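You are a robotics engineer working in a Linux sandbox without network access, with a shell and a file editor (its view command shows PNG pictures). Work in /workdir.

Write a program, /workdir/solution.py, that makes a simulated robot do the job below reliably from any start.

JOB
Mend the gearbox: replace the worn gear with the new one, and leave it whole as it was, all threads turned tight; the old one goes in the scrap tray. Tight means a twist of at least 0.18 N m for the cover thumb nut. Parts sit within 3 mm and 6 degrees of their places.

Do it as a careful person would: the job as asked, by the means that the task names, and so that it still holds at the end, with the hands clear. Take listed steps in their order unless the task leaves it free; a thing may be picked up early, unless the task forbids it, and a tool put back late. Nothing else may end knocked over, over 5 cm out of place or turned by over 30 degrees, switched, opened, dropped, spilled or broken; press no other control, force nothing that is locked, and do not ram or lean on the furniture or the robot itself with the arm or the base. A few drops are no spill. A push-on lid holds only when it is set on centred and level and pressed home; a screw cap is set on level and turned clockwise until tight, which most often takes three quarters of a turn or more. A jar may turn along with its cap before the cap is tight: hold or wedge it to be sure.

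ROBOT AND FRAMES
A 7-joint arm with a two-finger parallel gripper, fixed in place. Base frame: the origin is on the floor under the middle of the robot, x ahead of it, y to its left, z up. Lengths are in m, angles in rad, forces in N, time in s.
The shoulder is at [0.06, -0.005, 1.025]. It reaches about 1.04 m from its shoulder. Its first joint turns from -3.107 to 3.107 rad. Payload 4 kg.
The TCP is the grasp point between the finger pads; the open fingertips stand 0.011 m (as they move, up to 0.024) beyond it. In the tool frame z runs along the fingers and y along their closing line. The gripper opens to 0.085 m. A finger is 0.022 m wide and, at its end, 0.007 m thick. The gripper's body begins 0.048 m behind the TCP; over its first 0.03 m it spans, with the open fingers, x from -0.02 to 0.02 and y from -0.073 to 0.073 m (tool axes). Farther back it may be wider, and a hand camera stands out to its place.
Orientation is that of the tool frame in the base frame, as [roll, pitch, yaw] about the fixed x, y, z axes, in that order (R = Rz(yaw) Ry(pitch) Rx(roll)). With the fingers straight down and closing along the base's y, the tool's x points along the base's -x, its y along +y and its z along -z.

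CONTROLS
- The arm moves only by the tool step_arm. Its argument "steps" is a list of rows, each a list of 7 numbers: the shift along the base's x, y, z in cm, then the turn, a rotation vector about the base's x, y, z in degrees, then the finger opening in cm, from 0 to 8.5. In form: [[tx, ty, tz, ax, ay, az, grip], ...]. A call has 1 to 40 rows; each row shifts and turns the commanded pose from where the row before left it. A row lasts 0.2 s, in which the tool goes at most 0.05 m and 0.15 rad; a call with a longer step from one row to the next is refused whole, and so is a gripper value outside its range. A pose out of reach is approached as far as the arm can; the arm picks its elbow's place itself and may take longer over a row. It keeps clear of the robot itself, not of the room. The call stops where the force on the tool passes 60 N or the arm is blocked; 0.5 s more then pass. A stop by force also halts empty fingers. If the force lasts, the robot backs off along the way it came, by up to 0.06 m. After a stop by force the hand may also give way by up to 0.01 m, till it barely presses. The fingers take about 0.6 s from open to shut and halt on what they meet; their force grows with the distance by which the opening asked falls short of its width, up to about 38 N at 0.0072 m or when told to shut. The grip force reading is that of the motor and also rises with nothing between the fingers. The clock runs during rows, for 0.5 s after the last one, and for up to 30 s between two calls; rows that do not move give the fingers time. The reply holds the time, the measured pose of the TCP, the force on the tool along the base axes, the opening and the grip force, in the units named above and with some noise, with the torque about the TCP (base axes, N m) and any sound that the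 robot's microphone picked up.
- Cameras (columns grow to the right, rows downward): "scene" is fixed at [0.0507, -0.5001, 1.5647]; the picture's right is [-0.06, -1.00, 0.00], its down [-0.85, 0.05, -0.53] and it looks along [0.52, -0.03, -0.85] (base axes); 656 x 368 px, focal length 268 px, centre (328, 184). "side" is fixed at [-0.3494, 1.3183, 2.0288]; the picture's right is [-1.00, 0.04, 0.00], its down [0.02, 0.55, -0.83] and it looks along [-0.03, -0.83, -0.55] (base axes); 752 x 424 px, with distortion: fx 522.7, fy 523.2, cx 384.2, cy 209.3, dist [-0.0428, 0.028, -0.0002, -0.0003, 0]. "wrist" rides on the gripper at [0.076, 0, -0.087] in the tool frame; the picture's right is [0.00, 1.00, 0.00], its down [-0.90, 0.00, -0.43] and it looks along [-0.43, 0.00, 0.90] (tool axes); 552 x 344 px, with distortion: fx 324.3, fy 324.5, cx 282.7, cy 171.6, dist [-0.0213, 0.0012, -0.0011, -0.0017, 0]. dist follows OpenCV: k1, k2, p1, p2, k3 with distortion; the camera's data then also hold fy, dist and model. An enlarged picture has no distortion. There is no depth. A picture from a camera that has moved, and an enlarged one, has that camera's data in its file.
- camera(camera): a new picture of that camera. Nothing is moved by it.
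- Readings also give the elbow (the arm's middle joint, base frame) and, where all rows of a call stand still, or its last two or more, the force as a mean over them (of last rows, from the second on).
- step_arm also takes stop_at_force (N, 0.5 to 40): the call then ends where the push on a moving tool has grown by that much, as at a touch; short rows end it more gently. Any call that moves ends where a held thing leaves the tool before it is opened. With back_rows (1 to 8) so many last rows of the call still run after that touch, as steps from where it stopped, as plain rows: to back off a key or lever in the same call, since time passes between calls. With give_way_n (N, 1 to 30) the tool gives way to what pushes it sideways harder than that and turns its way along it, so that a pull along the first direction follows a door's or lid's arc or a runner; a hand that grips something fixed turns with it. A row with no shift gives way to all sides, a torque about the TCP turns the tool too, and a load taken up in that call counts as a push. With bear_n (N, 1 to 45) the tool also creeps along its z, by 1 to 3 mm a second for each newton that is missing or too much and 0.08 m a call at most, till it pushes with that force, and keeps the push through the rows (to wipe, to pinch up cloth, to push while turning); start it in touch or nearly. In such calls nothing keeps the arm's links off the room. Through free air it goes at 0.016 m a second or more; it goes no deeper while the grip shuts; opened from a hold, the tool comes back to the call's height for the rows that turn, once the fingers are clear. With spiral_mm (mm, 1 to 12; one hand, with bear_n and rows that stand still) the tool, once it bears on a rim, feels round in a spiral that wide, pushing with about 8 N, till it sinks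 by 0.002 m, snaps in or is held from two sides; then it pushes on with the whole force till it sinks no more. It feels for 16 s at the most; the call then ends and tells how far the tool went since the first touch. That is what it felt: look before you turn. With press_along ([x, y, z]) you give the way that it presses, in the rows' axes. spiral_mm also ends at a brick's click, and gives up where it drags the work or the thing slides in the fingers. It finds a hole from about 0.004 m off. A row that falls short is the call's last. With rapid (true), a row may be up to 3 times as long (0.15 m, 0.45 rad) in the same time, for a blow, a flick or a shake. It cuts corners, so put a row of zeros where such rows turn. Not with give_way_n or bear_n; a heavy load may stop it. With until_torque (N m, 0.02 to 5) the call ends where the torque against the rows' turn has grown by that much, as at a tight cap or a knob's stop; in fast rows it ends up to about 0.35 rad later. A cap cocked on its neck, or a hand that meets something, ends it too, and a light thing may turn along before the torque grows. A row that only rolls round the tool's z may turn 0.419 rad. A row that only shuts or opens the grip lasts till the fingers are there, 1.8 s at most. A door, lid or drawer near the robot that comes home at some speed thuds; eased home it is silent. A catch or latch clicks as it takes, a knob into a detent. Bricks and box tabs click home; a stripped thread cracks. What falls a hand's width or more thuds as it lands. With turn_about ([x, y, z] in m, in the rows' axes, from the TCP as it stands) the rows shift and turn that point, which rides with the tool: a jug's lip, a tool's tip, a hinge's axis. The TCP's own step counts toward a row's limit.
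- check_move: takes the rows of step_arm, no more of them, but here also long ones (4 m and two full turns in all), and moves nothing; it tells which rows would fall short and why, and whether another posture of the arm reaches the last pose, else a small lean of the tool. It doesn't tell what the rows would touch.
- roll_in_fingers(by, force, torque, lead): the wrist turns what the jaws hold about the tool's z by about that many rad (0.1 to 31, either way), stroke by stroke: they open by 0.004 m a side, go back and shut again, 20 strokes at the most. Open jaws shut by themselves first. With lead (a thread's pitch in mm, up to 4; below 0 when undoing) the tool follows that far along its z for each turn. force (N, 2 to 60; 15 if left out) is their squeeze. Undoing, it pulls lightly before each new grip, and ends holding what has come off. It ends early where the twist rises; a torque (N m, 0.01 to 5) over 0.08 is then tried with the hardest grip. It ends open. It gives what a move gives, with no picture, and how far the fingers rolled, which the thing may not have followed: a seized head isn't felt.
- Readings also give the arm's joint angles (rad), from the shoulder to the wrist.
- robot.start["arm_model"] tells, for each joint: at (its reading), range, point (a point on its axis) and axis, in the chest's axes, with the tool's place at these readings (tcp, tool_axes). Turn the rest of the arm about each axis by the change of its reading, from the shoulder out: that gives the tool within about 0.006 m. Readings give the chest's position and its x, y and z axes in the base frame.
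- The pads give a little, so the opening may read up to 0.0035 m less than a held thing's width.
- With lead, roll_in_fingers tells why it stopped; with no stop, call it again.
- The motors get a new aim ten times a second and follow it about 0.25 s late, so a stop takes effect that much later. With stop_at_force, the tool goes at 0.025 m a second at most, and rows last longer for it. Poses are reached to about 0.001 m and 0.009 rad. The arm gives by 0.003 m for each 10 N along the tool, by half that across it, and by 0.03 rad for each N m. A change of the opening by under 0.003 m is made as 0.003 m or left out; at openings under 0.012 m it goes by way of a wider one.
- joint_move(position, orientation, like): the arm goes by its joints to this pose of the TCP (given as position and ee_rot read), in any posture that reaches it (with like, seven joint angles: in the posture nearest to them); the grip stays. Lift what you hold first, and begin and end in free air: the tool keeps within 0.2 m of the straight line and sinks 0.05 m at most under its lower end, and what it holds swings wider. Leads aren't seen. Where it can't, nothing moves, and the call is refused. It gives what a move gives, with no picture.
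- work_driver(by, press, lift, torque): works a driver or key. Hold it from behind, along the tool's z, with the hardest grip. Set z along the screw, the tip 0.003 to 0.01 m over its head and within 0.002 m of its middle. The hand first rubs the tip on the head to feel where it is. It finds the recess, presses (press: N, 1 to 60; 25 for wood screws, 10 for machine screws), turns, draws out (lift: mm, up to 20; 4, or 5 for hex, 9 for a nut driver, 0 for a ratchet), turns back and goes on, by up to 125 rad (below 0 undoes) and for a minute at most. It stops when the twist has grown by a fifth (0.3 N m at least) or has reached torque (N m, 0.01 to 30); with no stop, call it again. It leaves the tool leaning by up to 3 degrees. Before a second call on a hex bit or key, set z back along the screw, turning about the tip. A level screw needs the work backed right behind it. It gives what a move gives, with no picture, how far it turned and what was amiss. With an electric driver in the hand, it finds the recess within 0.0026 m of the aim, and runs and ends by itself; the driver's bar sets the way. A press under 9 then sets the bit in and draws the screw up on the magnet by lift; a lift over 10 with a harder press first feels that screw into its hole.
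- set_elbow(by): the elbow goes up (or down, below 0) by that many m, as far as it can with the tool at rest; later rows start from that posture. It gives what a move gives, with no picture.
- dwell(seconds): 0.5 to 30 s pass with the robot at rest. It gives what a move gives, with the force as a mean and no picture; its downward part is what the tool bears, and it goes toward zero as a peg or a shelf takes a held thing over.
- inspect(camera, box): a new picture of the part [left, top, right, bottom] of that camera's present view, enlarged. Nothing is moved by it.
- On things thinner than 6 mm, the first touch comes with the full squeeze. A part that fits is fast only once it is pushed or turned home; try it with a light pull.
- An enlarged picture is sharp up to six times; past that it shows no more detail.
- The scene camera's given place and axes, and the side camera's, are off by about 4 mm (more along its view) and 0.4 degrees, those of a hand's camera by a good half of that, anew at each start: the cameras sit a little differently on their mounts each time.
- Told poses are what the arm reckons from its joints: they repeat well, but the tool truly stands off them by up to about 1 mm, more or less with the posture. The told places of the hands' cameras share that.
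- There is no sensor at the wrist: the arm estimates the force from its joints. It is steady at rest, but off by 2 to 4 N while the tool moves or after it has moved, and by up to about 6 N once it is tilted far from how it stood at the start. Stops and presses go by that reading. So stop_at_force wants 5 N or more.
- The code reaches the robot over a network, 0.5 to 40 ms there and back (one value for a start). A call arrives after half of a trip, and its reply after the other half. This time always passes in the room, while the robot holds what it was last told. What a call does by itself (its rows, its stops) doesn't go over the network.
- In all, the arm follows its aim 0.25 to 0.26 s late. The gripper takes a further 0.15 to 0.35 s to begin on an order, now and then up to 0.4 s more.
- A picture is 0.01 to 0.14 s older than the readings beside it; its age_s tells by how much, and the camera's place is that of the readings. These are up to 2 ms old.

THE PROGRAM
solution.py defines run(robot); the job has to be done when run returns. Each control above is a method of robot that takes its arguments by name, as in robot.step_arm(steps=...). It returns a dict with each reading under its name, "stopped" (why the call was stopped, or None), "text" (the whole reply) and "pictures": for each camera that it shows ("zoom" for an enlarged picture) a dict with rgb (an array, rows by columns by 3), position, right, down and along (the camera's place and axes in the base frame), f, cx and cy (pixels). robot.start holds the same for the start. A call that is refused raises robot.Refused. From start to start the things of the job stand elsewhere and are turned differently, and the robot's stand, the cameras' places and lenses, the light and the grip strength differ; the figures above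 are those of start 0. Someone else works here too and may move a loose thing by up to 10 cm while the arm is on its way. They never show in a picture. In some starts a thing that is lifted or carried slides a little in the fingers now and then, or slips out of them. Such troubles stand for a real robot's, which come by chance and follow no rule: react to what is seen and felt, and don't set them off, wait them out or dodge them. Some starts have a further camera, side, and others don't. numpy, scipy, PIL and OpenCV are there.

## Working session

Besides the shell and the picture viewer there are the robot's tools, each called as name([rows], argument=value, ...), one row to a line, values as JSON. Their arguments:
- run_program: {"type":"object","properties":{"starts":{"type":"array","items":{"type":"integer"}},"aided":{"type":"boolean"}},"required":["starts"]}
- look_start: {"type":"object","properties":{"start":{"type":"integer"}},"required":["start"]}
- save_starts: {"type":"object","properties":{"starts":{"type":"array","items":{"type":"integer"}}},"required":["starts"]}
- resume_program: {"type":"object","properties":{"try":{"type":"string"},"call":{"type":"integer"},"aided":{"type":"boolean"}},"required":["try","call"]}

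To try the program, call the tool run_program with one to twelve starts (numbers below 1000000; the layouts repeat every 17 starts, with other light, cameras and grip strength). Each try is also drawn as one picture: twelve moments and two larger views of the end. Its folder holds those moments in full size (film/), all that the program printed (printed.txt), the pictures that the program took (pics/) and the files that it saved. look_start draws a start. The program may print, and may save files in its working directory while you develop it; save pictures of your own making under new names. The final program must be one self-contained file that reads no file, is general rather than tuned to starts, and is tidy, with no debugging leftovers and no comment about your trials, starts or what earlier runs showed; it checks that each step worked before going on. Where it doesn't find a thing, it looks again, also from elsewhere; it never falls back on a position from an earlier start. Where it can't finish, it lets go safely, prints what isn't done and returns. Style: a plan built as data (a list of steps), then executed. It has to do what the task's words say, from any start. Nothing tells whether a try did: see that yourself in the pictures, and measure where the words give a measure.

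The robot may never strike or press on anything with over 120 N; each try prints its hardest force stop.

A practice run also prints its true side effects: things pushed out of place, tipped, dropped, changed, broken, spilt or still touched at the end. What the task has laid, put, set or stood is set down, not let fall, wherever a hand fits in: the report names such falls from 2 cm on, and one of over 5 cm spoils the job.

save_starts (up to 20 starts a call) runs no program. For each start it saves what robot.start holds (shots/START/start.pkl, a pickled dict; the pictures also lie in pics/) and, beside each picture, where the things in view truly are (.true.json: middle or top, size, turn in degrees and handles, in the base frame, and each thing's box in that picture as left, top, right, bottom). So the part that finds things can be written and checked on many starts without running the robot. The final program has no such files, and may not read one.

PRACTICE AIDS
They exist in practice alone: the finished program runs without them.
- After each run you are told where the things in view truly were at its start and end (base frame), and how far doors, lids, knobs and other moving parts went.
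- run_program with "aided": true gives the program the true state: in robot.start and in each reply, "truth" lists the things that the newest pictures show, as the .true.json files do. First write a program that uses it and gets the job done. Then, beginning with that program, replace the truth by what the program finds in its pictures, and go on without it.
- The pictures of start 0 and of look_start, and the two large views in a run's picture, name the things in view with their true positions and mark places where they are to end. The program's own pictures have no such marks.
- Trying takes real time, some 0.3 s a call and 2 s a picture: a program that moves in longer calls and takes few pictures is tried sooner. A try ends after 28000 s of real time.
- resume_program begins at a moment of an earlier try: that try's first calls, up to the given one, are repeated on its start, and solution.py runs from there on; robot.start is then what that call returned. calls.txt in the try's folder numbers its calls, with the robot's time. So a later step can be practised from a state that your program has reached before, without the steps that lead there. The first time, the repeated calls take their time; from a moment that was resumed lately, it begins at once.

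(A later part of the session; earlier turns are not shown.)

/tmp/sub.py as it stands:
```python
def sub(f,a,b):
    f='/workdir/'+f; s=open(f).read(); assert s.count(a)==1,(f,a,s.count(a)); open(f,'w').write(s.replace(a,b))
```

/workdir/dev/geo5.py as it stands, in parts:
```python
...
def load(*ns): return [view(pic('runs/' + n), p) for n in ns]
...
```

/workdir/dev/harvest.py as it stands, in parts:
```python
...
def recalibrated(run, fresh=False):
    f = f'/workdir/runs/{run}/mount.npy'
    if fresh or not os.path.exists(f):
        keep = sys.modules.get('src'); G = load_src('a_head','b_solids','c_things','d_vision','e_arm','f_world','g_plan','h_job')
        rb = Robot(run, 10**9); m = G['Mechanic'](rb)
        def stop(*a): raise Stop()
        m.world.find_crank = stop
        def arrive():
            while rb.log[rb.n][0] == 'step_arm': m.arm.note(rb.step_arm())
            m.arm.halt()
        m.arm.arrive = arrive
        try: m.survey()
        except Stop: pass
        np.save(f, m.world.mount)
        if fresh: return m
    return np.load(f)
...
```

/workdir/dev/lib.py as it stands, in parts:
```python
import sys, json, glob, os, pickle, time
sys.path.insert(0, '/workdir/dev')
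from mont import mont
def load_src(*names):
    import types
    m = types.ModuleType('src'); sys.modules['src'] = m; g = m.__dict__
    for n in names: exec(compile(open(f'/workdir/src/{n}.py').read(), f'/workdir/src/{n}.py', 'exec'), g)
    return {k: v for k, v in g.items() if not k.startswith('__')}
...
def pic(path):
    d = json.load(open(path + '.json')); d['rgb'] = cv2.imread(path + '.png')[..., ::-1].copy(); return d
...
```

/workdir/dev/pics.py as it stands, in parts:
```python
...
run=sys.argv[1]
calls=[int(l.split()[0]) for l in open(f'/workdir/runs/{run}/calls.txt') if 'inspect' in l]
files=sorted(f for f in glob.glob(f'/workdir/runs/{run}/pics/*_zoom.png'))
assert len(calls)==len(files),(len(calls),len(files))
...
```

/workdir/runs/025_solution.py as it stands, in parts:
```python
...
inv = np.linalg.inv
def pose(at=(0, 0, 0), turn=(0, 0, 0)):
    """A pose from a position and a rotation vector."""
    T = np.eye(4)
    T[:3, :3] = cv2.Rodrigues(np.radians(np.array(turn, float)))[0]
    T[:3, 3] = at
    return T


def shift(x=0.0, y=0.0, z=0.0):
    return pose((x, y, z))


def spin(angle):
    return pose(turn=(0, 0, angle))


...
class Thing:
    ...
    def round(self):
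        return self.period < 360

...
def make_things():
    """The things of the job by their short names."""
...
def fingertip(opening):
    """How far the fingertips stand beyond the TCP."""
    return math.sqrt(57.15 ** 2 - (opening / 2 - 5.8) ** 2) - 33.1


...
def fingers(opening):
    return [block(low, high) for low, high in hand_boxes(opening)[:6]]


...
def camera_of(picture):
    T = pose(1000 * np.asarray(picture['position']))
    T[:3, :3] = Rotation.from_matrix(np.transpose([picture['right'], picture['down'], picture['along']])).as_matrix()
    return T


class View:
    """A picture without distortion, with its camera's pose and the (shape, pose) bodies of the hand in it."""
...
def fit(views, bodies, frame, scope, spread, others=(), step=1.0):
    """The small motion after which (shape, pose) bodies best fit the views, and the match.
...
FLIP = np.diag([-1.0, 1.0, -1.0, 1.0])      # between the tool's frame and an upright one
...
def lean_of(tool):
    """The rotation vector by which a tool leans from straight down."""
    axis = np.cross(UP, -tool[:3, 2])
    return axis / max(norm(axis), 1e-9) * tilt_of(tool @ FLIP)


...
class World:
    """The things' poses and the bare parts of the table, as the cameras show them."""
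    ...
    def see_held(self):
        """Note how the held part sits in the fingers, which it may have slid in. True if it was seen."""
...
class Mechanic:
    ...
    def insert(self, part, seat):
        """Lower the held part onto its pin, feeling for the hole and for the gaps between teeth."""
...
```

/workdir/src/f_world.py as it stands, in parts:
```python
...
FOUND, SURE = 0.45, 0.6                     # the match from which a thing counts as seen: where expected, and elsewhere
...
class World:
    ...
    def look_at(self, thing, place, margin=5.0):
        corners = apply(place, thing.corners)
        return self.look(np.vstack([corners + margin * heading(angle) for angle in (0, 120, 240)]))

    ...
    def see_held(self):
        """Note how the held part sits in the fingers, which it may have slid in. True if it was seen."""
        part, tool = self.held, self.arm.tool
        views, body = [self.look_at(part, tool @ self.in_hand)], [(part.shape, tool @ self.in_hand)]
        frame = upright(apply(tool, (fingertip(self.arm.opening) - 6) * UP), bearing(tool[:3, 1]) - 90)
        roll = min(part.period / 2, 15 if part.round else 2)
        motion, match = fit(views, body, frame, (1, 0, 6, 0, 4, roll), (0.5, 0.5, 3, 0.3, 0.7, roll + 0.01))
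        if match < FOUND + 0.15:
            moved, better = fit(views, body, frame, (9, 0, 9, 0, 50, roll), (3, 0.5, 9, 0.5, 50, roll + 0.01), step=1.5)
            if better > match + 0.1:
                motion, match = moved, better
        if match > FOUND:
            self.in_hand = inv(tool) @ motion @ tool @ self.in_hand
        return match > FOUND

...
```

```bash
cd /workdir; export OMP_NUM_THREADS=1 OPENBLAS_NUM_THREADS=1; grep -H "see_held" runs/02[0-4]_start*/trace.txt | awk '{ if ($0 ~ /see_held False/ || $0 ~ /\[0\.[0-9]+, 0/) print }' | tr -s ' ' | sed 's/runs.//; s/.trace.txt//' | cut -c1-175; cat > /tmp/e2.py <<'EOF'
import sys; sys.path.insert(0,'/tmp')
from sub import sub
sub('src/f_world.py', """        views, body = [self.look_at(part, tool @ self.in_hand)], [(part.shape, tool @ self.in_hand)]
""", """        place = tool @ self.in_hand
        views = [self.look_at(part, place)]
""")
sub('src/f_world.py', """        motion, match = fit(views, body, frame, (1, 0, 6, 0, 4, roll), (0.5, 0.5, 3, 0.3, 0.7, roll + 0.01))
        if match < FOUND + 0.15:
            moved, better = fit(views, body, frame, (9, 0, 9, 0, 50, roll), (3, 0.5, 9, 0.5, 50, roll + 0.01), step=1.5)
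            if better > match + 0.1:
                motion, match = moved, better
        if match > FOUND:
            self.in_hand = inv(tool) @ motion @ tool @ self.in_hand
""", """        motion, match = fit(views, [(part.shape, place)], frame, (1, 0, 6, 0, 4, roll),
                            (0.5, 0.5, 3, 0.3, 0.7, roll + 0.01))
        for slid in shift(), shift(z=-18):
            if match < SURE:
                moved, better = fit(views, [(part.shape, slid @ place)], frame, (9, 0, 9, 0, 50, roll),
                                    (3, 0.5, 9, 0.5, 50, roll + 0.01), step=1.5)
                if better > match + 0.1:
                    motion, match = moved @ slid, better
        if match > FOUND:
            self.in_hand = inv(tool) @ motion @ place
""")
EOF
python /tmp/e2.py
cat > /tmp/t116.py <<'EOF'
import sys; sys.path.insert(0,'/workdir/dev')
from lib import *
import types
G=load_src('a_head','b_solids','c_things','d_vision','e_arm','f_world'); G=G['fit'].__globals__; globals().update({k:v for k,v in G.items() if k!='run' and not k.startswith('__')})
run='025_start1011'
calls=[int(l.split()[0]) for l in open(f'/workdir/runs/{run}/calls.txt') if 'inspect' in l]
files=sorted(glob.glob(f'/workdir/runs/{run}/pics/*_zoom.png'))
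f=files[calls.index(116)]; pic=json.load(open(f[:-3]+'json')); print(pic); pic['rgb']=cv2.imread(f)[...,::-1].copy()
EOF
python /tmp/t116.py
```

```text
020_start0: 29 48.9 see_held True [0.72, 0.81] cap in hand [-0.4 0.1 27.5] lean [-0.5 1.2 0. ] | est-true [-1.8 -0.6 0.6] dyaw 0.0 true tilt 2 (0.2s)
020_start0: 41 70.3 see_held True [0.51, 0.79] crank in hand [-3.2 0.1 28.7] lean [ 0. 4.3 -0. ] | est-true [-4.5 -2.4 -3.9] dyaw 0.5 true tilt 7 (0.3s)
020_start10: 28 47.7 see_held True [0.9, 0.92] cap in hand [ 0.6 0.1 27.3] lean [ 0.3 0.3 -0. ] | est-true [0.7 0.6 0.5] dyaw 0.2 true tilt 1 (0.3s)
020_start10: 52 91.1 see_held True [0.6, 0.73] crank in hand [48.1 47.7 44.2] lean [ 2.5 -2. 0. ] | est-true [ 1.9 -0.3 2. ] dyaw -1.8 true tilt 2 (0.2s)
020_start14: 29 51.4 see_held True [0.76, 0.77] cap in hand [ 0. 0. 26.6] lean [ 0.6 0.8 -0. ] | est-true [-0.8 0.4 -0.2] dyaw -0.1 true tilt 1 (0.2s)
020_start14: 41 72.6 see_held True [0.77, 0.71] crank in hand [-0.6 0.2 25.7] lean [-0. -0.6 0. ] | est-true [ 0.2 -0.1 -0.5] dyaw -0.3 true tilt 1 (0.3s)
020_start16: 30 59.0 see_held True [0.65, 0.49] cap in hand [-0.2 -0.7 26.6] lean [ 0. 0.1 -0. ] | est-true [-1.5 0.7 -0. ] dyaw 0.2 true tilt 2 (0.2s)
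020_start16: 42 78.8 see_held True [0.61, 0.71] crank in hand [-4.5 -0.4 31. ] lean [ 0. 0.5 -0. ] | est-true [-5.4 -3.1 -6.9] dyaw -0.4 true tilt 1 (0.2s)
020_start5: 31 51.1 see_held True [0.81, 0.87] cap in hand [-2.4 -0.3 26.8] lean [ 5.5 6. -0. ] | est-true [-0.8 -2.4 -1.4] dyaw 0.3 true tilt 2 (0.2s)
020_start5: 43 74.8 see_held True [0.74, 0.8] crank in hand [-3.3 -0.3 30.1] lean [-0. -2.2 0. ] | est-true [ 1.8 -4.5 -5.6] dyaw 0.2 true tilt 2 (0.3s)
020_start7: 29 49.0 see_held True [0.82, 0.82] cap in hand [ 0.2 0.7 27.3] lean [ 0.2 0.2 -0. ] | est-true [ 0.3 -0.4 -0.4] dyaw 0.2 true tilt 1 (0.2s)
020_start7: 41 69.9 see_held True [0.75, 0.76] crank in hand [ 0.3 -0.1 24.8] lean [ 0. -0.5 0. ] | est-true [ 0.1 0. -1.2] dyaw 0.2 true tilt 1 (0.3s)
021_start0: 29 49.5 see_held True [0.84, 0.83] cap in hand [-0.6 0.2 27.5] lean [-0. 0.1 0. ] | est-true [-1.4 -0.8 0.4] dyaw 0.3 true tilt 1 (0.2s)
021_start0: 51 87.3 see_held True [0.85, 0.85] crank in hand [-0.2 0. 25.3] lean [-0. -0.3 0. ] | est-true [-1.6 -0.9 -0. ] dyaw 0.0 true tilt 1 (0.2s)
021_start0: 63 106.5 see_held True [0.7, 0.71] collar in hand [ 0. 0.2 25.1] lean [ 0.1 0.2 -0. ] | est-true [-1.5 0.1 0.9] dyaw 0.0 true tilt 0 (0.2s)
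021_start0: 83 200.2 see_held True [0.23, 0.53, 0.53] front thumb nut in hand [-0. -0.7 33.5] lean [-0.4 -0.3 0. ] | est-true [-0.6 -0. 0.8] dyaw 0.1 true tilt 0 (0.3s)
021_start0: 103 295.9 see_held True [0.39, 0.54, 0.58] left thumb nut in hand [-0. 0.5 31.6] lean [ 0.4 0.2 -0. ] | est-true [-0.3 -0.3 3.2] dyaw -0.1 true tilt 0 (0.4s)
021_start0: 115 319.7 see_held True [0.84, 0.84] cover in hand [-5.3 13.2 32.4] lean [ 0. 0.2 -0. ] | est-true [-0.7 -0.6 0.8] dyaw 0.2 true tilt 0 (0.2s)
021_start0: 127 339.0 see_held True [0.7, 0.73] pinion in hand [ 0.3 0.2 58.7] lean [-0.2 0.2 0. ] | est-true [-0.2 0.3 0. ] dyaw 0.4 true tilt 1 (0.2s)
021_start0: 139 359.9 see_held True [0.77, 0.77] green gear in hand [-0.4 0.4 43.5] lean [ 0. -0.2 0. ] | est-true [-0.8 0.5 -0.5] dyaw -1.6 true tilt 0 (0.2s)
021_start0: 152 380.8 see_held True [0.78, 0.78] worn gear in hand [-0.2 -0.5 34.8] lean [-0.2 -0.1 0. ] | est-true [-1.3 -1. 0.1] dyaw 0.4 true tilt 0 (0.2s)
021_start0: 164 401.4 see_held True [0.8, 0.8] new gear in hand [ 0.4 -0.7 35.3] lean [ 0.2 -0. 0. ] | est-true [-0.6 -0.9 -0.3] dyaw -0.0 true tilt 1 (0.2s)
021_start0: 178 422.7 see_held True [0.83, 0.83] green gear in hand [-1.4 0.2 43.1] lean [ 0. 0.5 -0. ] | est-true [-0.1 0.1 -0.2] dyaw -0.7 true tilt 0 (0.2s)
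021_start0: 192 444.6 see_held True [0.74, 0.75] pinion in hand [-0.6 -0.5 58.6] lean [-0.2 0.1 0. ] | est-true [-0.9 -0.2 1.2] dyaw 0.2 true tilt 1 (0.2s)
021_start0: 207 472.7 see_held True [0.78, 0.81] cover in hand [-4.3 13.2 32.3] lean [-0.1 -0.3 0. ] | est-true [-1.2 0.1 0. ] dyaw 0.3 true tilt 0 (0.3s)
021_start0: 222 494.0 see_held True [0.55, 0.56, 0.56] left thumb nut in hand [-1. -0. 29.9] lean [ 0. 0.1 -0. ] | est-true [-1.4 0.1 1.5] dyaw 0.2 true tilt 0 (0.4s)
021_start0: 253 593.5 see_held True [0.55, 0.53, 0.55] front thumb nut in hand [ 0.4 0.1 29.7] lean [ 0.1 -0.1 0. ] | est-true [-1.3 -0.2 1.3] dyaw 0.3 true tilt 1 (0.4s)
021_start0: 284 688.3 see_held True [0.74, 0.74] collar in hand [-0. 0.4 25.6] lean [ 0.1 0.2 -0. ] | est-true [-2.1 -0.1 0.8] dyaw 0.0 true tilt 0 (0.2s)
021_start0: 299 708.4 see_held True [0.83, 0.71] crank in hand [-1.2 0.2 25.3] lean [ 0. -0.3 0. ] | est-true [-1.6 -0.2 0.3] dyaw 0.7 true tilt 1 (0.2s)
021_start0: 313 727.9 see_held True [0.89, 0.92] cap in hand [-0.8 -0.2 27.2] lean [-0.2 0.1 0. ] | est-true [-1. -0.1 0.4] dyaw 0.1 true tilt 0 (0.3s)
021_start1: 29 49.0 see_held True [0.84, 0.85] cap in hand [ 0.8 0.2 26.9] lean [ 0.2 -0.1 0. ] | est-true [ 0.4 -1.2 -0.1] dyaw -0.0 true tilt 0 (0.2s)
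021_start1: 41 69.9 see_held False [0.32, 0.41, 0.4] crank in hand [ 0.4 0. 25.3] lean [ 0. -0. 0.] | est-true [-0.8 -0.2 -0.8] dyaw 0.1 true tilt 1 (0.4s)
021_start1: 44 75.9 see_held False [0.45, 0.4, 0.46] crank in hand [ 0.4 0. 25.3] lean [ 0. -0. 0.] | est-true [-0.1 -0.3 -0.4] dyaw 0.1 true tilt 1 (0.5s)
021_start1: 47 82.0 see_held False [0.43, 0.46, 0.47] crank in hand [ 0.4 0. 25.3] lean [ 0. -0. 0.] | est-true [-0.6 -0.2 -1.1] dyaw 0.2 true tilt 1 (0.4s)
021_start1: 50 88.0 see_held True [0.54, 0.54, 0.49] crank in hand [-0.1 0.1 25.3] lean [-0. -0.2 0. ] | est-true [-0.4 -1.4 0.9] dyaw 1.5 true tilt 3 (0.3s)
021_start1: 62 108.0 see_held False [0.27, 0.29, 0.42] collar in hand [ 1.3 0. 26. ] lean [ 0. 7.5 -0. ] | est-true [-0.9 -0.3 -0.7] dyaw -0.4 true tilt 0 (0.3s)
021_start1: 65 114.8 see_held False [0.27, 0.29, 0.42] collar in hand [ 1.3 0. 26. ] lean [ 0. 7.5 -0. ] | est-true [-0.5 -0.7 -0.9] dyaw -0.4 true tilt 0 (0.3s)
021_start1: 68 121.8 see_held False [0.27, 0.3, 0.42] collar in hand [ 1.3 0. 26. ] lean [ 0. 7.5 -0. ] | est-true [-0.8 -0.4 -0.7] dyaw -0.4 true tilt 0 (0.4s)
021_start1: 71 128.7 see_held False [0.28, 0.3, 0.41] collar in hand [ 1.3 0. 26. ] lean [ 0. 7.5 -0. ] | est-true [-0.4 -0.3 -0.2] dyaw -0.4 true tilt 0 (0.5s)
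021_start1: 74 135.7 see_held False [0.26, 0.28, 0.42] collar in hand [ 1.3 0. 26. ] lean [ 0. 7.5 -0. ] | est-true [-1.2 -0.9 -0.7] dyaw -0.4 true tilt 0 (0.5s)
021_start1: 77 142.6 see_held False [0.27, 0.3, 0.41] collar in hand [ 1.3 0. 26. ] lean [ 0. 7.5 -0. ] | est-true [-1.2 -1. -0.8] dyaw -0.4 true tilt 0 (0.5s)
021_start1: 80 149.6 see_held False [0.26, 0.3, 0.41] collar in hand [ 1.3 0. 26. ] lean [ 0. 7.5 -0. ] | est-true [-0.7 0.1 -0.5] dyaw -0.4 true tilt 0 (0.5s)
021_start1: 83 156.5 see_held False [0.28, 0.31, 0.42] collar in hand [ 1.3 0. 26. ] lean [ 0. 7.5 -0. ] | est-true [-0.5 -0.3 -0.8] dyaw -0.4 true tilt 0 (0.3s)
021_start1: 86 163.5 see_held False [0.27, 0.32, 0.42] collar in hand [ 1.3 0. 26. ] lean [ 0. 7.5 -0. ] | est-true [-0.5 -0.3 -0.6] dyaw -0.4 true tilt 0 (0.5s)
021_start1: 89 170.5 see_held False [0.3, 0.33, 0.41] collar in hand [ 1.3 0. 26. ] lean [ 0. 7.5 -0. ] | est-true [-0.9 -0.2 -0.9] dyaw -0.4 true tilt 0 (0.4s)
021_start10: 29 48.4 see_held True [0.89, 0.89] cap in hand [-0.1 0.6 27.4] lean [ 0.2 -0.1 0. ] | est-true [ 0.4 -0.5 0.2] dyaw 0.1 true tilt 0 (0.2s)
021_start10: 41 70.3 see_held True [0.55, 0.68] crank in hand [ 1.4 0.3 25.2] lean [ 0. 8.3 -0. ] | est-true [-0.6 -0.6 -3.6] dyaw 0.0 true tilt 3 (0.2s)
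021_start14: 29 51.2 see_held False [0.27, 0.35, 0.36] cap in hand [-1. 0. 26.9] lean [ 0. -0. 0.] | est-true [-0.8 0.1 -0.2] dyaw 0.1 true tilt 1 (0.4s)
021_start14: 32 58.0 see_held False [0.28, 0.34, 0.44] cap in hand [-1. 0. 26.9] lean [ 0. -0. 0.] | est-true [-0.9 0.1 0. ] dyaw 0.1 true tilt 1 (0.4s)
021_start14: 35 64.6 see_held False [0.29, 0.34, 0.32] cap in hand [-1. 0. 26.9] lean [ 0. -0. 0.] | est-true [-1. 0.5 0.2] dyaw 0.1 true tilt 1 (0.3s)
021_start14: 38 71.2 see_held False [0.38, 0.34, 0.37] cap in hand [-1. 0. 26.9] lean [ 0. -0. 0.] | est-true [-0.4 0.7 -0.5] dyaw 0.1 true tilt 1 (0.4s)
021_start14: 41 77.9 see_held False [0.37, 0.37, 0.33] cap in hand [-1. 0. 26.9] lean [ 0. -0. 0.] | est-true [-1. 0.2 -0.1] dyaw 0.1 true tilt 1 (0.4s)
021_start14: 44 84.6 see_held False [0.31, 0.34, 0.36] cap in hand [-1. 0. 26.9] lean [ 0. -0. 0.] | est-true [-0.6 0.1 0.3] dyaw 0.1 true tilt 1 (0.3s)
021_start14: 47 91.2 see_held False [0.29, 0.33, 0.35] cap in hand [-1. 0. 26.9] lean [ 0. -0. 0.] | est-true [-0.8 0.1 -0.5] dyaw 0.1 true tilt 1 (0.4s)
021_start14: 50 97.8 see_held False [0.29, 0.33, 0.37] cap in hand [-1. 0. 26.9] lean [ 0. -0. 0.] | est-true [-0.5 0.1 -0.3] dyaw 0.1 true tilt 1 (0.4s)
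021_start14: 53 104.5 see_held False [0.28, 0.34, 0.33] cap in hand [-1. 0. 26.9] lean [ 0. -0. 0.] | est-true [-1.1 0.3 -0.3] dyaw 0.1 true tilt 1 (0.3s)
021_start14: 56 111.0 see_held False [0.32, 0.35, 0.35] cap in hand [-1. 0. 26.9] lean [ 0. -0. 0.] | est-true [-0.1 0.3 -0.6] dyaw 0.1 true tilt 1 (0.3s)
021_start16: 30 60.1 see_held True [0.73, 0.71] cap in hand [-0.1 -0.3 27. ] lean [ 0.2 0.4 -0. ] | est-true [-0.2 -0.3 0.3] dyaw 0.2 true tilt 1 (0.2s)
021_start16: 42 84.1 see_held True [0.83, 0.84] crank in hand [-0.5 -0.5 25. ] lean [ 0. 0. -0.] | est-true [-1.6 0.1 -1.1] dyaw -0.2 true tilt 1 (0.2s)
021_start16: 54 104.5 see_held True [0.31, 0.47, 0.41] collar in hand [-1.8 -0.8 27.2] lean [17.7 -0.2 0. ] | est-true [ 0. -0.6 -1.9] dyaw -0.4 true tilt 0 (0.4s)
021_start16: 56 110.3 see_held True [0.47, 0.7] collar in hand [ 0.7 -1.4 25.4] lean [ 2.3 -0.3 0. ] | est-true [-1. -1.1 -0.2] dyaw -0.2 true tilt 18 (0.2s)
021_start16: 58 116.0 see_held True [0.69, 0.71] collar in hand [ 0.7 -1.6 25.6] lean [ 2.3 -0.2 0. ] | est-true [-1.1 -0.3 -0.3] dyaw -0.3 true tilt 2 (0.2s)
021_start16: 78 214.9 see_held False [0.21, 0.39, 0.49] front thumb nut in hand [-0. 0. 30.1] lean [-0. -0.1 0. ] | est-true [ 0. -0.5 4.3] dyaw -0.2 true tilt 0 (0.4s)
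021_start16: 81 221.3 see_held False [0.19, 0.43, 0.51] front thumb nut in hand [-0. 0. 30.1] lean [-0. -0.1 0. ] | est-true [0.3 0.8 4.3] dyaw -0.2 true tilt 0 (0.4s)
021_start16: 84 227.0 see_held False [0.2, 0.43, 0.51] front thumb nut in hand [-0. 0. 30.1] lean [-0. -0.1 0. ] | est-true [-0.3 0.1 4. ] dyaw -0.2 true tilt 0 (0.4s)
021_start16: 87 232.7 see_held False [0.2, 0.42, 0.51] front thumb nut in hand [-0. 0. 30.1] lean [-0. -0.1 0. ] | est-true [0.1 0.4 4.5] dyaw -0.0 true tilt 0 (0.4s)
021_start16: 90 239.1 see_held False [0.22, 0.41, 0.51] front thumb nut in hand [-0. 0. 30.1] lean [-0. -0.1 0. ] | est-true [0.2 0.1 3.9] dyaw -0.2 true tilt 0 (0.4s)
021_start16: 93 245.4 see_held False [0.21, 0.41, 0.5] front thumb nut in hand [-0. 0. 30.1] lean [-0. -0.1 0. ] | est-true [-0.3 0. 3.8] dyaw -0.2 true tilt 0 (0.4s)
021_start16: 96 251.1 see_held True [0.21, 0.41, 0.52] front thumb nut in hand [ 1.8 -0.1 32.9] lean [ 0.5 0.4 -0. ] | est-true [-1.4 -1. 1.4] dyaw -0.2 true tilt 0 (0.4s)
021_start16: 116 346.0 see_held True [0.23, 0.39, 0.59] left thumb nut in hand [ 2.3 -0.1 33.2] lean [-0.4 -0.5 0. ] | est-true [-0.9 0.2 1. ] dyaw -0.5 true tilt 1 (0.4s)
021_start16: 128 369.1 see_held True [0.58, 0.54, 0.69] cover in hand [-7.3 12.9 34.6] lean [ 0.3 0.6 -0. ] | est-true [-1. -1.2 -2.5] dyaw 0.3 true tilt 0 (0.5s)
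021_start16: 140 389.2 see_held True [0.66, 0.63] pinion in hand [ 0.6 -0.4 59.5] lean [-0.4 -0.1 0. ] | est-true [-0.8 -0.3 -0.6] dyaw -0.2 true tilt 1 (0.2s)
021_start16: 152 413.1 see_held False [0.28, 0.38, 0.37] green gear in hand [ 0.9 0. 42.2] lean [ 0. -0. 0.] | est-true [ 1.3 -0.2 0.1] dyaw 4.7 true tilt 0 (0.5s)
021_start16: 155 419.4 see_held False [0.34, 0.35, 0.34] green gear in hand [ 0.9 0. 42.2] lean [ 0. -0. 0.] | est-true [1.5 0.7 0.2] dyaw 4.9 true tilt 0 (0.5s)
021_start16: 158 425.7 see_held False [0.28, 0.37, 0.43] green gear in hand [ 0.9 0. 42.2] lean [ 0. -0. 0.] | est-true [ 1.4 -0.3 -0.5] dyaw 4.7 true tilt 0 (0.4s)
021_start16: 161 431.8 see_held False [0.43, 0.4, 0.43] green gear in hand [ 0.9 0. 42.2] lean [ 0. -0. 0.] | est-true [ 1.7 0. -0.3] dyaw 4.8 true tilt 0 (0.5s)
021_start16: 164 438.0 see_held False [0.3, 0.37, 0.38] green gear in hand [ 0.9 0. 42.2] lean [ 0. -0. 0.] | est-true [2. 0.6 0.2] dyaw 4.9 true tilt 0 (0.4s)
021_start16: 168 445.0 see_held False [0.28, 0.37, 0.42] green gear in hand [ 0.9 0. 42.2] lean [ 0. -0. 0.] | est-true [ 1.6 -0.1 0.1] dyaw 4.8 true tilt 0 (0.4s)
021_start16: 171 451.1 see_held False [0.29, 0.38, 0.43] green gear in hand [ 0.9 0. 42.2] lean [ 0. -0. 0.] | est-true [ 1.8 0. -0.6] dyaw 5.8 true tilt 0 (0.5s)
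021_start16: 174 457.5 see_held False [0.43, 0.38, 0.43] green gear in hand [ 0.9 0. 42.2] lean [ 0. -0. 0.] | est-true [1.1 0. 0. ] dyaw 5.8 true tilt 0 (0.4s)
021_start16: 177 463.6 see_held True [0.47, 0.43, 0.49] green gear in hand [ 2. -0.2 42.2] lean [ 0.2 -0.1 0. ] | est-true [ 0.2 -0.1 -0.9] dyaw 8.3 true tilt 0 (0.4s)
021_start16: 190 483.8 see_held True [0.72, 0.45] worn gear in hand [-0. -1.4 34.9] lean [-0.1 -0.3 0. ] | est-true [-1.1 -0.9 -0.2] dyaw 0.5 true tilt 0 (0.3s)
021_start16: 202 503.9 see_held True [0.89, 0.89] new gear in hand [ 0.1 -1.1 34.8] lean [ 0. -0.3 0. ] | est-true [-0.5 -0.5 -0.4] dyaw 0.8 true tilt 0 (0.2s)
021_start16: 216 526.9 see_held False [0.37, 0.41, 0.41] green gear in hand [-0.4 0. 44.2] lean [ 0. -0. 0.] | est-true [-0.1 0.6 -0.5] dyaw 3.1 true tilt 0 (0.3s)
021_start16: 220 530.6 see_held False [0.37, 0.43, 0.42] green gear in hand [-0.4 0. 44.2] lean [ 0. -0. 0.] | est-true [ 0.4 0.4 -0.5] dyaw 3.1 true tilt 0 (0.5s)
021_start16: 223 539.7 see_held True [0.41, 0.47, 0.48] green gear in hand [-0.5 -0.2 41.4] lean [ 0.1 -0.1 0. ] | est-true [-0.6 0.4 0. ] dyaw 7.9 true tilt 0 (0.4s)
021_start16: 235 559.9 see_held False [0.27, 0.37, 0.35] green gear in hand [ 0.1 0. 43. ] lean [ 0. -0. 0.] | est-true [ 0.4 0.5 -0.4] dyaw -0.8 true tilt 0 (0.4s)
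021_start16: 239 564.5 see_held True [0.39, 0.41, 0.55] green gear in hand [-2.8 -0.8 44.2] lean [ 0.4 -0.2 0. ] | est-true [-2.8 -1.3 -1. ] dyaw -0.1 true tilt 0 (0.3s)
021_start16: 254 588.8 see_held True [0.39, 0.57, 0.55] pinion in hand [-3.2 -0.6 57.4] lean [ 1.4 -3.6 0. ] | est-true [-1.3 0.4 0.2] dyaw 0.5 true tilt 1 (0.5s)
021_start16: 270 620.5 see_held True [0.78, 0.67] cover in hand [-4. 13. 32.5] lean [ 0.1 -0.3 0. ] | est-true [-1. -0.2 -0. ] dyaw 0.2 true tilt 0 (0.2s)
021_start16: 285 642.4 see_held True [0.56, 0.56, 0.57] left thumb nut in hand [-1.4 0.4 29.3] lean [ 0. 0. -0.] | est-true [-0.9 -0. 0.2] dyaw -0.2 true tilt 1 (0.3s)
021_start16: 316 741.6 see_held True [0.57, 0.56, 0.57] front thumb nut in hand [-0. 0. 30.3] lean [-0.1 -0.1 0. ] | est-true [-0.9 -0.2 0.6] dyaw 0.1 true tilt 0 (0.3s)
021_start16: 361 917.9 see_held True [0.47, 0.52, 0.58] front thumb nut in hand [-0.2 0.1 29.6] lean [ 0. 1.6 -0. ] | est-true [-0.4 0.6 0.1] dyaw -0.5 true tilt 0 (0.4s)
021_start16: 363 922.6 see_held True [0.49, 0.47, 0.51] front thumb nut in hand [ 0.3 0.3 29.6] lean [ 0. 1.5 -0. ] | est-true [-0.7 -0.1 -0.1] dyaw -0.2 true tilt 2 (0.3s)
021_start16: 375 940.9 see_held True [0.53, 0.52, 0.58] front thumb nut in hand [ 1. 0.1 31.1] lean [-0. 0.3 0. ] | est-true [-1.1 -0.2 -0.2] dyaw 0.2 true tilt 1 (0.4s)
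< truncated lines 96-118 >
...st-true [0. 0.4 0.4] dyaw -6.6 true tilt 1 (0.4s)
021_start2: 155 409.0 see_held False [0.37, 0.37, 0.35] green gear in hand [ 0.1 0. 43.5] lean [ 0. -0. 0.] | est-true [0. 0.7 0. ] dyaw -6.5 true tilt 1 (0.6s)
021_start2: 158 415.7 see_held False [0.39, 0.38, 0.39] green gear in hand [ 0.1 0. 43.5] lean [ 0. -0. 0.] | est-true [0.6 1. 0.5] dyaw -6.5 true tilt 1 (0.5s)
021_start3: 28 47.0 see_held False [0.23, 0.38, 0.31] cap in hand [ 0.4 0. 27.3] lean [ 0. -0. 0.] | est-true [1.4 0.1 1.9] dyaw -0.1 true tilt 1 (0.3s)
021_start3: 31 53.6 see_held False [0.24, 0.29, 0.35] cap in hand [ 0.4 0. 27.3] lean [ 0. -0. 0.] | est-true [1.5 0.3 1. ] dyaw -0.1 true tilt 1 (0.4s)
021_start3: 34 60.2 see_held False [0.28, 0.35, 0.4] cap in hand [ 0.4 0. 27.3] lean [ 0. -0. 0.] | est-true [1.4 0.6 1.2] dyaw -0.1 true tilt 1 (0.4s)
021_start3: 37 66.9 see_held False [0.35, 0.38, 0.35] cap in hand [ 0.4 0. 27.3] lean [ 0. -0. 0.] | est-true [1.3 0.2 1.9] dyaw -0.1 true tilt 1 (0.3s)
021_start3: 40 73.5 see_held False [0.26, 0.34, 0.41] cap in hand [ 0.4 0. 27.3] lean [ 0. -0. 0.] | est-true [1.3 0.3 1.3] dyaw 0.0 true tilt 1 (0.4s)
021_start3: 43 80.2 see_held False [0.33, 0.34, 0.31] cap in hand [ 0.4 0. 27.3] lean [ 0. -0. 0.] | est-true [1.1 0.3 2.3] dyaw -0.1 true tilt 1 (0.3s)
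021_start3: 46 86.8 see_held False [0.22, 0.33, 0.3] cap in hand [ 0.4 0. 27.3] lean [ 0. -0. 0.] | est-true [1.3 0.3 1.5] dyaw -0.1 true tilt 1 (0.3s)
021_start3: 49 93.3 see_held False [0.24, 0.38, 0.35] cap in hand [ 0.4 0. 27.3] lean [ 0. -0. 0.] | est-true [ 1.7 -0.1 1.4] dyaw -0.1 true tilt 1 (0.3s)
021_start3: 52 99.9 see_held False [0.25, 0.41, 0.32] cap in hand [ 0.4 0. 27.3] lean [ 0. -0. 0.] | est-true [1.2 0. 1.9] dyaw -0.1 true tilt 1 (0.3s)
021_start3: 55 106.4 see_held False [0.26, 0.34, 0.43] cap in hand [ 0.4 0. 27.3] lean [ 0. -0. 0.] | est-true [ 1.5 -0.1 1.2] dyaw -0.2 true tilt 1 (0.3s)
021_start4: 29 49.3 see_held False [0.24, 0.3, 0.37] cap in hand [ 0.1 0. 27.2] lean [ 0. -0. 0.] | est-true [-1.6 0.2 0.4] dyaw -0.1 true tilt 0 (0.4s)
021_start4: 32 55.9 see_held False [0.25, 0.3, 0.3] cap in hand [ 0.1 0. 27.2] lean [ 0. -0. 0.] | est-true [-1.7 0.4 0.1] dyaw -0.1 true tilt 0 (0.4s)
021_start4: 35 62.5 see_held False [0.23, 0.3, 0.37] cap in hand [ 0.1 0. 27.2] lean [ 0. -0. 0.] | est-true [-1.3 -0.6 0.4] dyaw -0.1 true tilt 0 (0.4s)
021_start4: 38 69.1 see_held False [0.24, 0.28, 0.32] cap in hand [ 0.1 0. 27.2] lean [ 0. -0. 0.] | est-true [-1.5 -0.3 0.1] dyaw -0.1 true tilt 0 (0.3s)
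021_start4: 41 75.6 see_held False [0.23, 0.3, 0.31] cap in hand [ 0.1 0. 27.2] lean [ 0. -0. 0.] | est-true [-1.4 -0.2 0.2] dyaw -0.1 true tilt 0 (0.3s)
021_start4: 44 82.1 see_held False [0.2, 0.3, 0.34] cap in hand [ 0.1 0. 27.2] lean [ 0. -0. 0.] | est-true [-1.6 0.1 3.4] dyaw -0.1 true tilt 1 (0.3s)
021_start4: 47 88.6 see_held False [0.21, 0.31, 0.4] cap in hand [ 0.1 0. 27.2] lean [ 0. -0. 0.] | est-true [-1.1 0.4 3.1] dyaw -0.1 true tilt 1 (0.3s)
021_start4: 50 95.0 see_held False [0.21, 0.31, 0.33] cap in hand [ 0.1 0. 27.2] lean [ 0. -0. 0.] | est-true [-1.8 -0. 3.4] dyaw -0.1 true tilt 1 (0.3s)
021_start4: 53 101.6 see_held False [0.21, 0.32, 0.33] cap in hand [ 0.1 0. 27.2] lean [ 0. -0. 0.] | est-true [-1.3 0.5 3. ] dyaw -0.1 true tilt 1 (0.4s)
021_start4: 56 108.3 see_held False [0.21, 0.32, 0.31] cap in hand [ 0.1 0. 27.2] lean [ 0. -0. 0.] | est-true [-0.9 0.3 3.2] dyaw -0.1 true tilt 1 (0.3s)
021_start5: 29 47.4 see_held True [0.91, 0.92] cap in hand [-1. 0.2 26.9] lean [ 7.6 -1.9 0. ] | est-true [-0.8 -1.7 -0.9] dyaw 0.2 true tilt 1 (0.2s)
021_start5: 41 71.6 see_held True [0.83, 0.87] crank in hand [ 1. -0.2 25.5] lean [-0. -0.3 0. ] | est-true [-0.2 0.1 -1.2] dyaw 0.3 true tilt 1 (0.2s)
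021_start5: 53 93.0 see_held True [0.76, 0.76] collar in hand [-1. -0.1 25.7] lean [ 8. -0. 0.] | est-true [-0.3 -0.8 -0.5] dyaw 0.2 true tilt 0 (0.2s)
021_start5: 73 193.2 see_held True [0.29, 0.51, 0.56] front thumb nut in hand [-0.3 -0.2 34. ] lean [-1.6 -1.3 0. ] | est-true [-1.7 -0.7 -0.3] dyaw -0.0 true tilt 0 (0.4s)
021_start6: 28 48.6 see_held False [0.38, 0.41, 0.44] cap in hand [-0.5 0. 27.3] lean [ 0. -0. 0.] | est-true [-0.4 0.5 2. ] dyaw 0.5 true tilt 1 (0.4s)
021_start6: 31 55.3 see_held True [0.38, 0.48, 0.52] cap in hand [ 1.3 0.5 27.3] lean [-5.8 10.1 0. ] | est-true [-0.2 -0.1 1.2] dyaw -0.0 true tilt 1 (0.4s)
021_start6: 33 60.3 see_held True [0.49, 0.72] cap in hand [-0.8 0.7 28.4] lean [-0.5 0.9 0. ] | est-true [-0.6 -0.9 0.4] dyaw -0.3 true tilt 10 (0.2s)
021_start6: 35 65.0 see_held True [0.26, 0.76] cap in hand [-0.3 1.1 31.3] lean [-1.2 2.2 0. ] | est-true [-0.4 -0.4 -0.7] dyaw 0.1 true tilt 2 (0.2s)
021_start6: 47 83.6 see_held True [0.59, 0.63] crank in hand [ 0.6 0.3 26.4] lean [ 0. 2.6 -0. ] | est-true [-1.7 1.3 -2.3] dyaw 0.7 true tilt 1 (0.2s)
021_start6: 59 105.6 see_held True [0.75, 0.74] collar in hand [ 0.8 -0.3 25.6] lean [-0.1 0.1 0. ] | est-true [-0.5 0.8 1.2] dyaw 0.3 true tilt 0 (0.2s)
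021_start6: 79 198.4 see_held True [0.21, 0.52, 0.54] front thumb nut in hand [-0.1 -0. 33.8] lean [-0.8 -0.7 0. ] | est-true [-0.2 -0.5 1.2] dyaw 0.3 true tilt 0 (0.4s)
021_start6: 99 292.4 see_held True [0.54, 0.48, 0.58] left thumb nut in hand [ 1.5 0.1 30.2] lean [-0.1 0.1 0. ] | est-true [-1.2 -0.1 2. ] dyaw 0.5 true tilt 1 (0.4s)
021_start6: 111 318.4 see_held True [0.55, 0.55, 0.56] left thumb nut in hand [-0. -0. 30.1] lean [ 0. -0. 0.] | est-true [-1.5 -0.3 2.9] dyaw 0.4 true tilt 1 (0.4s)
021_start6: 123 337.8 see_held True [0.54, 0.7] cover in hand [-5.4 12.9 37.3] lean [ 0.4 -1.9 0. ] | est-true [-0.7 0.7 0.1] dyaw -0.2 true tilt 2 (0.2s)
021_start6: 135 359.3 see_held True [0.37, 0.44, 0.58] pinion in hand [-0.7 0.5 61.5] lean [-0.8 -0. 0. ] | est-true [-2.2 0.5 -1.5] dyaw -0.9 true tilt 1 (0.4s)
021_start6: 147 383.2 see_held True [0.75, 0.76] green gear in hand [ 0.3 0.1 43.8] lean [-0.1 0.1 0. ] | est-true [-1.2 0.6 0.6] dyaw -1.4 true tilt 0 (0.2s)
021_start6: 160 402.3 see_held True [0.76, 0.42] worn gear in hand [-0.3 -0.7 35. ] lean [ 0. -0. 0.] | est-true [ 0. -0.1 0.5] dyaw 0.4 true tilt 0 (0.3s)
021_start6: 172 423.2 see_held True [0.79, 0.79] new gear in hand [ 0.4 -0.6 35.4] lean [-0.1 -0.2 0. ] | est-true [-0.3 -0.4 0.9] dyaw 0.1 true tilt 0 (0.2s)
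021_start6: 186 444.1 see_held True [0.77, 0.77] green gear in hand [-2.2 0.2 42.9] lean [ 7.7 0. -0. ] | est-true [-0.4 -0.2 0.5] dyaw -1.2 true tilt 0 (0.2s)
021_start6: 200 466.8 see_held True [0.76, 0.78] pinion in hand [-0.2 0.1 59.5] lean [ 0.2 -0.3 0. ] | est-true [ 0.2 -0.1 -0.3] dyaw -0.0 true tilt 0 (0.2s)
021_start6: 214 488.2 see_held True [0.71, 0.77] cover in hand [-5.9 13.1 31.6] lean [-0.1 -0.6 0. ] | est-true [-0.3 0.1 1.8] dyaw 0.3 true tilt 0 (0.3s)
021_start6: 230 523.7 see_held True [0.56, 0.57, 0.57] left thumb nut in hand [ 0.5 0.1 29.8] lean [-0.1 0. 0. ] | est-true [-1. 0. 1.6] dyaw -0.0 true tilt 0 (0.4s)
021_start6: 261 622.1 see_held True [0.53, 0.43, 0.55] front thumb nut in hand [ 1.8 0.1 29.8] lean [ 0. 0. -0.] | est-true [-1.1 1.1 2.2] dyaw -0.4 true tilt 0 (0.4s)
021_start6: 291 713.9 see_held True [0.73, 0.73] collar in hand [-0.3 -0. 25.9] lean [-0.2 0. 0. ] | est-true [-0.5 0.1 0.8] dyaw -0.3 true tilt 0 (0.2s)
021_start6: 306 735.3 see_held True [0.54, 0.58, 0.67] crank in hand [-3.7 0.2 29.3] lean [-0. 0.3 0. ] | est-true [-3.5 -0.7 -3.4] dyaw 0.6 true tilt 1 (0.4s)
021_start6: 321 762.2 see_held True [0.89, 0.91] cap in hand [ 0.1 -0.2 27.1] lean [ 0.4 0. -0. ] | est-true [0.1 0.1 0.7] dyaw -0.3 true tilt 0 (0.2s)
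021_start7: 29 49.8 see_held True [0.74, 0.74] cap in hand [ 0.5 -0.3 26.5] lean [ 0. 0.1 -0. ] | est-true [-0.4 -0.4 0.1] dyaw -0.1 true tilt 1 (0.2s)
021_start7: 41 72.5 see_held True [0.64, 0.65] crank in hand [-0.2 0.3 24.8] lean [ 0. 0.6 -0. ] | est-true [ 0. -0.9 -1. ] dyaw 1.6 true tilt 1 (0.2s)
021_start7: 53 93.5 see_held True [0.75, 0.76] collar in hand [ 0.7 0.5 25. ] lean [ 0.1 -0.1 0. ] | est-true [ 1. -0. 0.2] dyaw 0.3 true tilt 0 (0.2s)
021_start7: 73 189.6 see_held True [0.26, 0.56, 0.57] front thumb nut in hand [-0.1 0.3 33.6] lean [-0.8 -0.8 0. ] | est-true [0.4 0.2 0.5] dyaw 0.4 true tilt 0 (0.4s)
021_start7: 93 287.9 see_held True [0.21, 0.43, 0.57] left thumb nut in hand [ 1.5 -0.2 32.5] lean [-0.9 -0.7 0. ] | est-true [-0.7 -1. 0.1] dyaw 0.0 true tilt 0 (0.4s)
021_start7: 105 312.8 see_held True [0.41, 0.77] cover in hand [ 3.9 -12.5 37.4] lean [ 0.8 -1.3 0. ] | est-true [ 0.5 -0.5 -0.9] dyaw -0.2 true tilt 1 (0.2s)
021_start7: 117 332.9 see_held True [0.46, 0.51, 0.52] pinion in hand [-1.6 0.5 59.8] lean [ 2.9 -1.1 0. ] | est-true [-0.1 -0.9 -2.1] dyaw -1.2 true tilt 1 (0.5s)
021_start7: 129 354.9 see_held True [0.79, 0.71] green gear in hand [ 1.1 -0.6 43.6] lean [ 0.4 -0.2 0. ] | est-true [ 1. -0.1 -0.5] dyaw -1.5 true tilt 0 (0.3s)
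021_start7: 142 374.3 see_held True [0.5, 0.5, 0.5] worn gear in hand [-0.9 -0.1 35.4] lean [ 0.1 0.1 -0. ] | est-true [ 1. -1. -0.7] dyaw 6.2 true tilt 0 (0.5s)
021_start7: 145 378.6 see_held True [0.49, 0.5, 0.49] worn gear in hand [-1.2 -0.1 35.2] lean [ 0.1 0.2 -0. ] | est-true [ 1.4 -1.9 -0.9] dyaw 6.3 true tilt 0 (0.5s)
021_start7: 157 399.1 see_held True [0.87, 0.87] new gear in hand [ 0.2 -0.4 34.9] lean [ 0. -0.2 0. ] | est-true [ 1.1 -0.2 -0.4] dyaw 0.4 true tilt 0 (0.2s)
021_start7: 171 424.1 see_held True [0.79, 0.58] green gear in hand [-2.6 0.5 43.3] lean [-0.2 -0.1 0. ] | est-true [ 1.4 0.1 -0.5] dyaw -1.1 true tilt 0 (0.2s)
021_start7: 190 452.2 see_held True [0.54, 0.61] pinion in hand [ 0.2 0.8 58.1] lean [-0. 0.5 0. ] | est-true [ 0.8 -1. -0.6] dyaw -0.9 true tilt 1 (0.2s)
021_start7: 209 481.4 see_held True [0.54, 0.7] cover in hand [ 4.3 -12.7 31.5] lean [ 0.6 0.4 -0. ] | est-true [ 0.5 -0.1 -0.8] dyaw -0.6 true tilt 0 (0.2s)
021_start7: 224 506.2 see_held True [0.44, 0.4, 0.57] left thumb nut in hand [ 2.7 -0. 28.8] lean [-0.9 -0.9 0. ] | est-true [ 0. -1.1 1.6] dyaw 0.0 true tilt 0 (0.4s)
021_start7: 226 510.9 see_held True [0.56, 0.57, 0.57] left thumb nut in hand [ 2.3 -0.3 28.8] lean [-0.9 -0.9 0. ] | est-true [-0.2 -0.6 1. ] dyaw 0.2 true tilt 1 (0.4s)
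021_start7: 238 528.4 see_held True [0.5, 0.53, 0.58] left thumb nut in hand [ 0.5 -0.1 29.2] lean [-0.2 -0.2 0. ] | est-true [-0.2 -0.6 0.4] dyaw 0.1 true tilt 0 (0.3s)
021_start7: 282 706.5 see_held True [0.21, 0.47, 0.57] left thumb nut in hand [ 1.7 -0.1 32.4] lean [-0.2 1.2 0. ] | est-true [-0.3 -1.5 1.3] dyaw 0.5 true tilt 0 (0.4s)
021_start7: 284 711.3 see_held True [0.58, 0.58, 0.58] left thumb nut in hand [ 1.8 -0.2 32.3] lean [-0.2 1.3 0. ] | est-true [-0.5 -1.8 1.5] dyaw 0.0 true tilt 1 (0.4s)
021_start9: 29 49.7 see_held True [0.78, 0.78] cap in hand [ 0.6 0.1 26.9] lean [ 0.2 0.1 -0. ] | est-true [-1.2 0.3 1.7] dyaw -0.1 true tilt 1 (0.1s)
021_start9: 41 69.2 see_held True [0.7, 0.78] crank in hand [ 0.2 -0.1 24.2] lean [-0. 0.9 0. ] | est-true [-0.7 0. 0.4] dyaw 0.5 true tilt 1 (0.3s)
021_start9: 53 90.3 see_held True [0.67, 0.64] collar in hand [ 0.1 -1.3 25.8] lean [ 0.2 0. -0. ] | est-true [-0.4 2.1 0.8] dyaw -0.0 true tilt 0 (0.2s)
021_start9: 73 184.9 see_held True [0.17, 0.43, 0.54] front thumb nut in hand [ 2.2 0. 32.2] lean [-0.3 -0.2 0. ] | est-true [-1.4 -0.6 3.3] dyaw 0.2 true tilt 1 (0.3s)
021_start9: 88 213.1 see_held True [0.53, 0.52, 0.55] front thumb nut in hand [-0.9 -0.1 29.4] lean [ 0.2 -0.1 0. ] | est-true [-0.6 0.1 2.1] dyaw 0.3 true tilt 0 (0.4s)
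021_start9: 108 308.6 see_held True [0.18, 0.42, 0.56] left thumb nut in hand [ 3.2 0.1 31.3] lean [ 0.4 0.6 -0. ] | est-true [-1.4 -1. 3.2] dyaw -0.3 true tilt 1 (0.4s)
021_start9: 120 334.4 see_held True [0.71, 0.69] cover in hand [ 5.7 -13.6 32.1] lean [-0.4 0.3 0. ] | est-true [-0.9 -0.6 0.7] dyaw 0.2 true tilt 0 (0.2s)
021_start9: 132 353.6 see_held True [0.79, 0.79] pinion in hand [-0.5 -0.2 59.2] lean [ 0.1 0. -0. ] | est-true [-0.3 -0.2 0.7] dyaw 0.3 true tilt 1 (0.2s)
021_start9: 144 375.8 see_held False [0.42, 0.45, 0.44] green gear in hand [ 0. 0. 43.3] lean [ 0. -0. 0.] | est-true [-0. 0.1 0. ] dyaw 1.9 true tilt 0 (0.6s)
021_start9: 147 382.2 see_held False [0.39, 0.42, 0.43] green gear in hand [ 0. 0. 43.3] lean [ 0. -0. 0.] | est-true [-0.5 -0.4 0.5] dyaw 3.9 true tilt 0 (0.5s)
021_start9: 150 388.4 see_held False [0.43, 0.42, 0.42] green gear in hand [ 0. 0. 43.3] lean [ 0. -0. 0.] | est-true [ 0.5 -0.1 0.5] dyaw 3.9 true tilt 0 (0.5s)
021_start9: 153 394.8 see_held False [0.4, 0.37, 0.37] green gear in hand [ 0. 0. 43.3] lean [ 0. -0. 0.] | est-true [-0.3 -0.2 -0.1] dyaw 3.9 true tilt 0 (0.5s)
021_start9: 156 401.0 see_held False [0.38, 0.41, 0.4] green gear in hand [ 0. 0. 43.3] lean [ 0. -0. 0.] | est-true [ 0.2 -1. 0.9] dyaw 3.9 true tilt 0 (0.4s)
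021_start9: 159 407.3 see_held False [0.39, 0.36, 0.37] green gear in hand [ 0. 0. 43.3] lean [ 0. -0. 0.] | est-true [ 0.7 -0.3 0.7] dyaw 3.9 true tilt 0 (0.5s)
021_start9: 162 413.6 see_held False [0.33, 0.37, 0.38] green gear in hand [ 0. 0. 43.3] lean [ 0. -0. 0.] | est-true [ 0.7 -0.2 0.4] dyaw 3.9 true tilt 0 (0.5s)
021_start9: 165 419.8 see_held False [0.34, 0.37, 0.36] green gear in hand [ 0. 0. 43.3] lean [ 0. -0. 0.] | est-true [-0.2 -0.2 -0.1] dyaw 3.9 true tilt 0 (0.5s)
021_start9: 168 426.0 see_held False [0.34, 0.36, 0.4] green gear in hand [ 0. 0. 43.3] lean [ 0. -0. 0.] | est-true [-0.5 -0. -0.2] dyaw 4.9 true tilt 0 (0.5s)
021_start9: 171 432.3 see_held False [0.32, 0.35, 0.4] green gear in hand [ 0. 0. 43.3] lean [ 0. -0. 0.] | est-true [-0.5 -0.2 0.3] dyaw 4.9 true tilt 0 (0.5s)
022_start19: 41 80.0 see_held True [0.56, 0.84] crank in hand [-1.1 0. 26.7] lean [ 0. 6.2 -0. ] | est-true [-1. 0.3 -1.4] dyaw 0.5 true tilt 8 (0.5s)
024_start112: 41 87.9 see_held True [0.46, 0.82] crank in hand [-1.4 0.1 32.6] lean [-0.1 14.6 0. ] | est-true [-1.5 -0.5 -0.6] dyaw -0.0 true tilt 16 (0.7s)
024_start115: 321 830.0 see_held False [0.18, 0.31] crank in hand [-5.6 -6.7 12.8] lean [-90.9 0.5 0. ] | est-true [ 1. -6.5 -10.8] dyaw -58.4 true tilt 90 (0.7s)
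024_start115: 336 891.7 see_held True [0.42, 0.59] crank in hand [-27.5 64.9 13. ] lean [86. 0.1 -0. ] | est-true [-0.3 -0.4 5.7] dyaw -1.7 true tilt 85 (0.4s)
024_start120: 324 858.1 see_held True [0.56, 0.67] crank in hand [28.8 -5.8 39.6] lean [-77.2 -46.9 0. ] | est-true [ 0.5 0.9 -8.3] dyaw 0.8 true tilt 90 (0.5s)
024_start120: 349 977.9 see_held True [0.54, 0.63] crank in hand [23.6 65.9 37. ] lean [-52.6 0.4 0. ] | est-true [-0.4 0.2 1. ] dyaw 0.2 true tilt 12 (0.4s)
024_start124: 324 805.3 see_held True [0.51, 0.8] crank in hand [-0.5 0. 28.2] lean [-0. 10.4 0. ] | est-true [-1. 0.4 -0.3] dyaw 0.4 true tilt 8 (0.7s)
{'position': [0.1953, -0.5962, 0.9237], 'right': [-0.8642, 0.5031, 0.0025], 'down': [0.4555, 0.7802, 0.4288], 'along': [0.2138, 0.3718, -0.9033], 'f': 579.4, 'cx': 274.5, 'cy': 88.2, 'age_s': 0.101}
```

```bash
cd /workdir; export OMP_NUM_THREADS=1 OPENBLAS_NUM_THREADS=1; cat >> /tmp/t116.py <<'EOF'
cam=camera_of(pic)
mount=np.eye(4); mount[:3,3]=(76,0,-87); mount[:3,:3]=Rotation.from_matrix(np.transpose([[0,1,0],[-0.9,0,-0.43],[-0.43,0,0.9]])).as_matrix()
np.set_printoptions(suppress=True,precision=1)
M=[]; f0=G['fit']
def f1(*a,**k):
    t=time.time(); r=f0(*a,**k); M.append((round(r[1],2),round(time.time()-t,1))); return r
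G['fit']=f1
for dy in (0,1,-1):
  for yaw in (45,):
    tool=cam@inv(mount)@shift(y=dy)
    w=World.__new__(World); w.things=make_things(); w.held=w.things['pinion']
    w.arm=types.SimpleNamespace(tool=tool,opening=11)
    w.in_hand=inv(spin(yaw)@pose((0,0,41))@FLIP@shift(z=6-fingertip(16)))
    w.look_at=lambda *a: View(pic,cam,[(fingers(11),tool)],324*3.3/(324/130))
    before=w.in_hand.copy(); M.clear()
    print(w.see_held(),M,before[:3,3],w.in_hand[:3,3],lean_of(inv(w.in_hand)))
EOF
python /tmp/t116.py | tail -3
```

```text
True [(0.27, 0.2), (0.39, 0.4), (0.7, 0.3)] [-0.  0. 59.] [ 0.9  0.4 89. ] [-0.4  0.5  0. ]
True [(0.3, 0.2), (0.36, 0.4), (0.72, 0.4)] [-0.  0. 59.] [ 1.4 -0.6 87.8] [-0.4  0.8  0. ]
False [(0.28, 0.2), (0.34, 0.4), (0.39, 0.4)] [-0.  0. 59.] [-0.  0. 59.] [ 0.  0. -0.]
```

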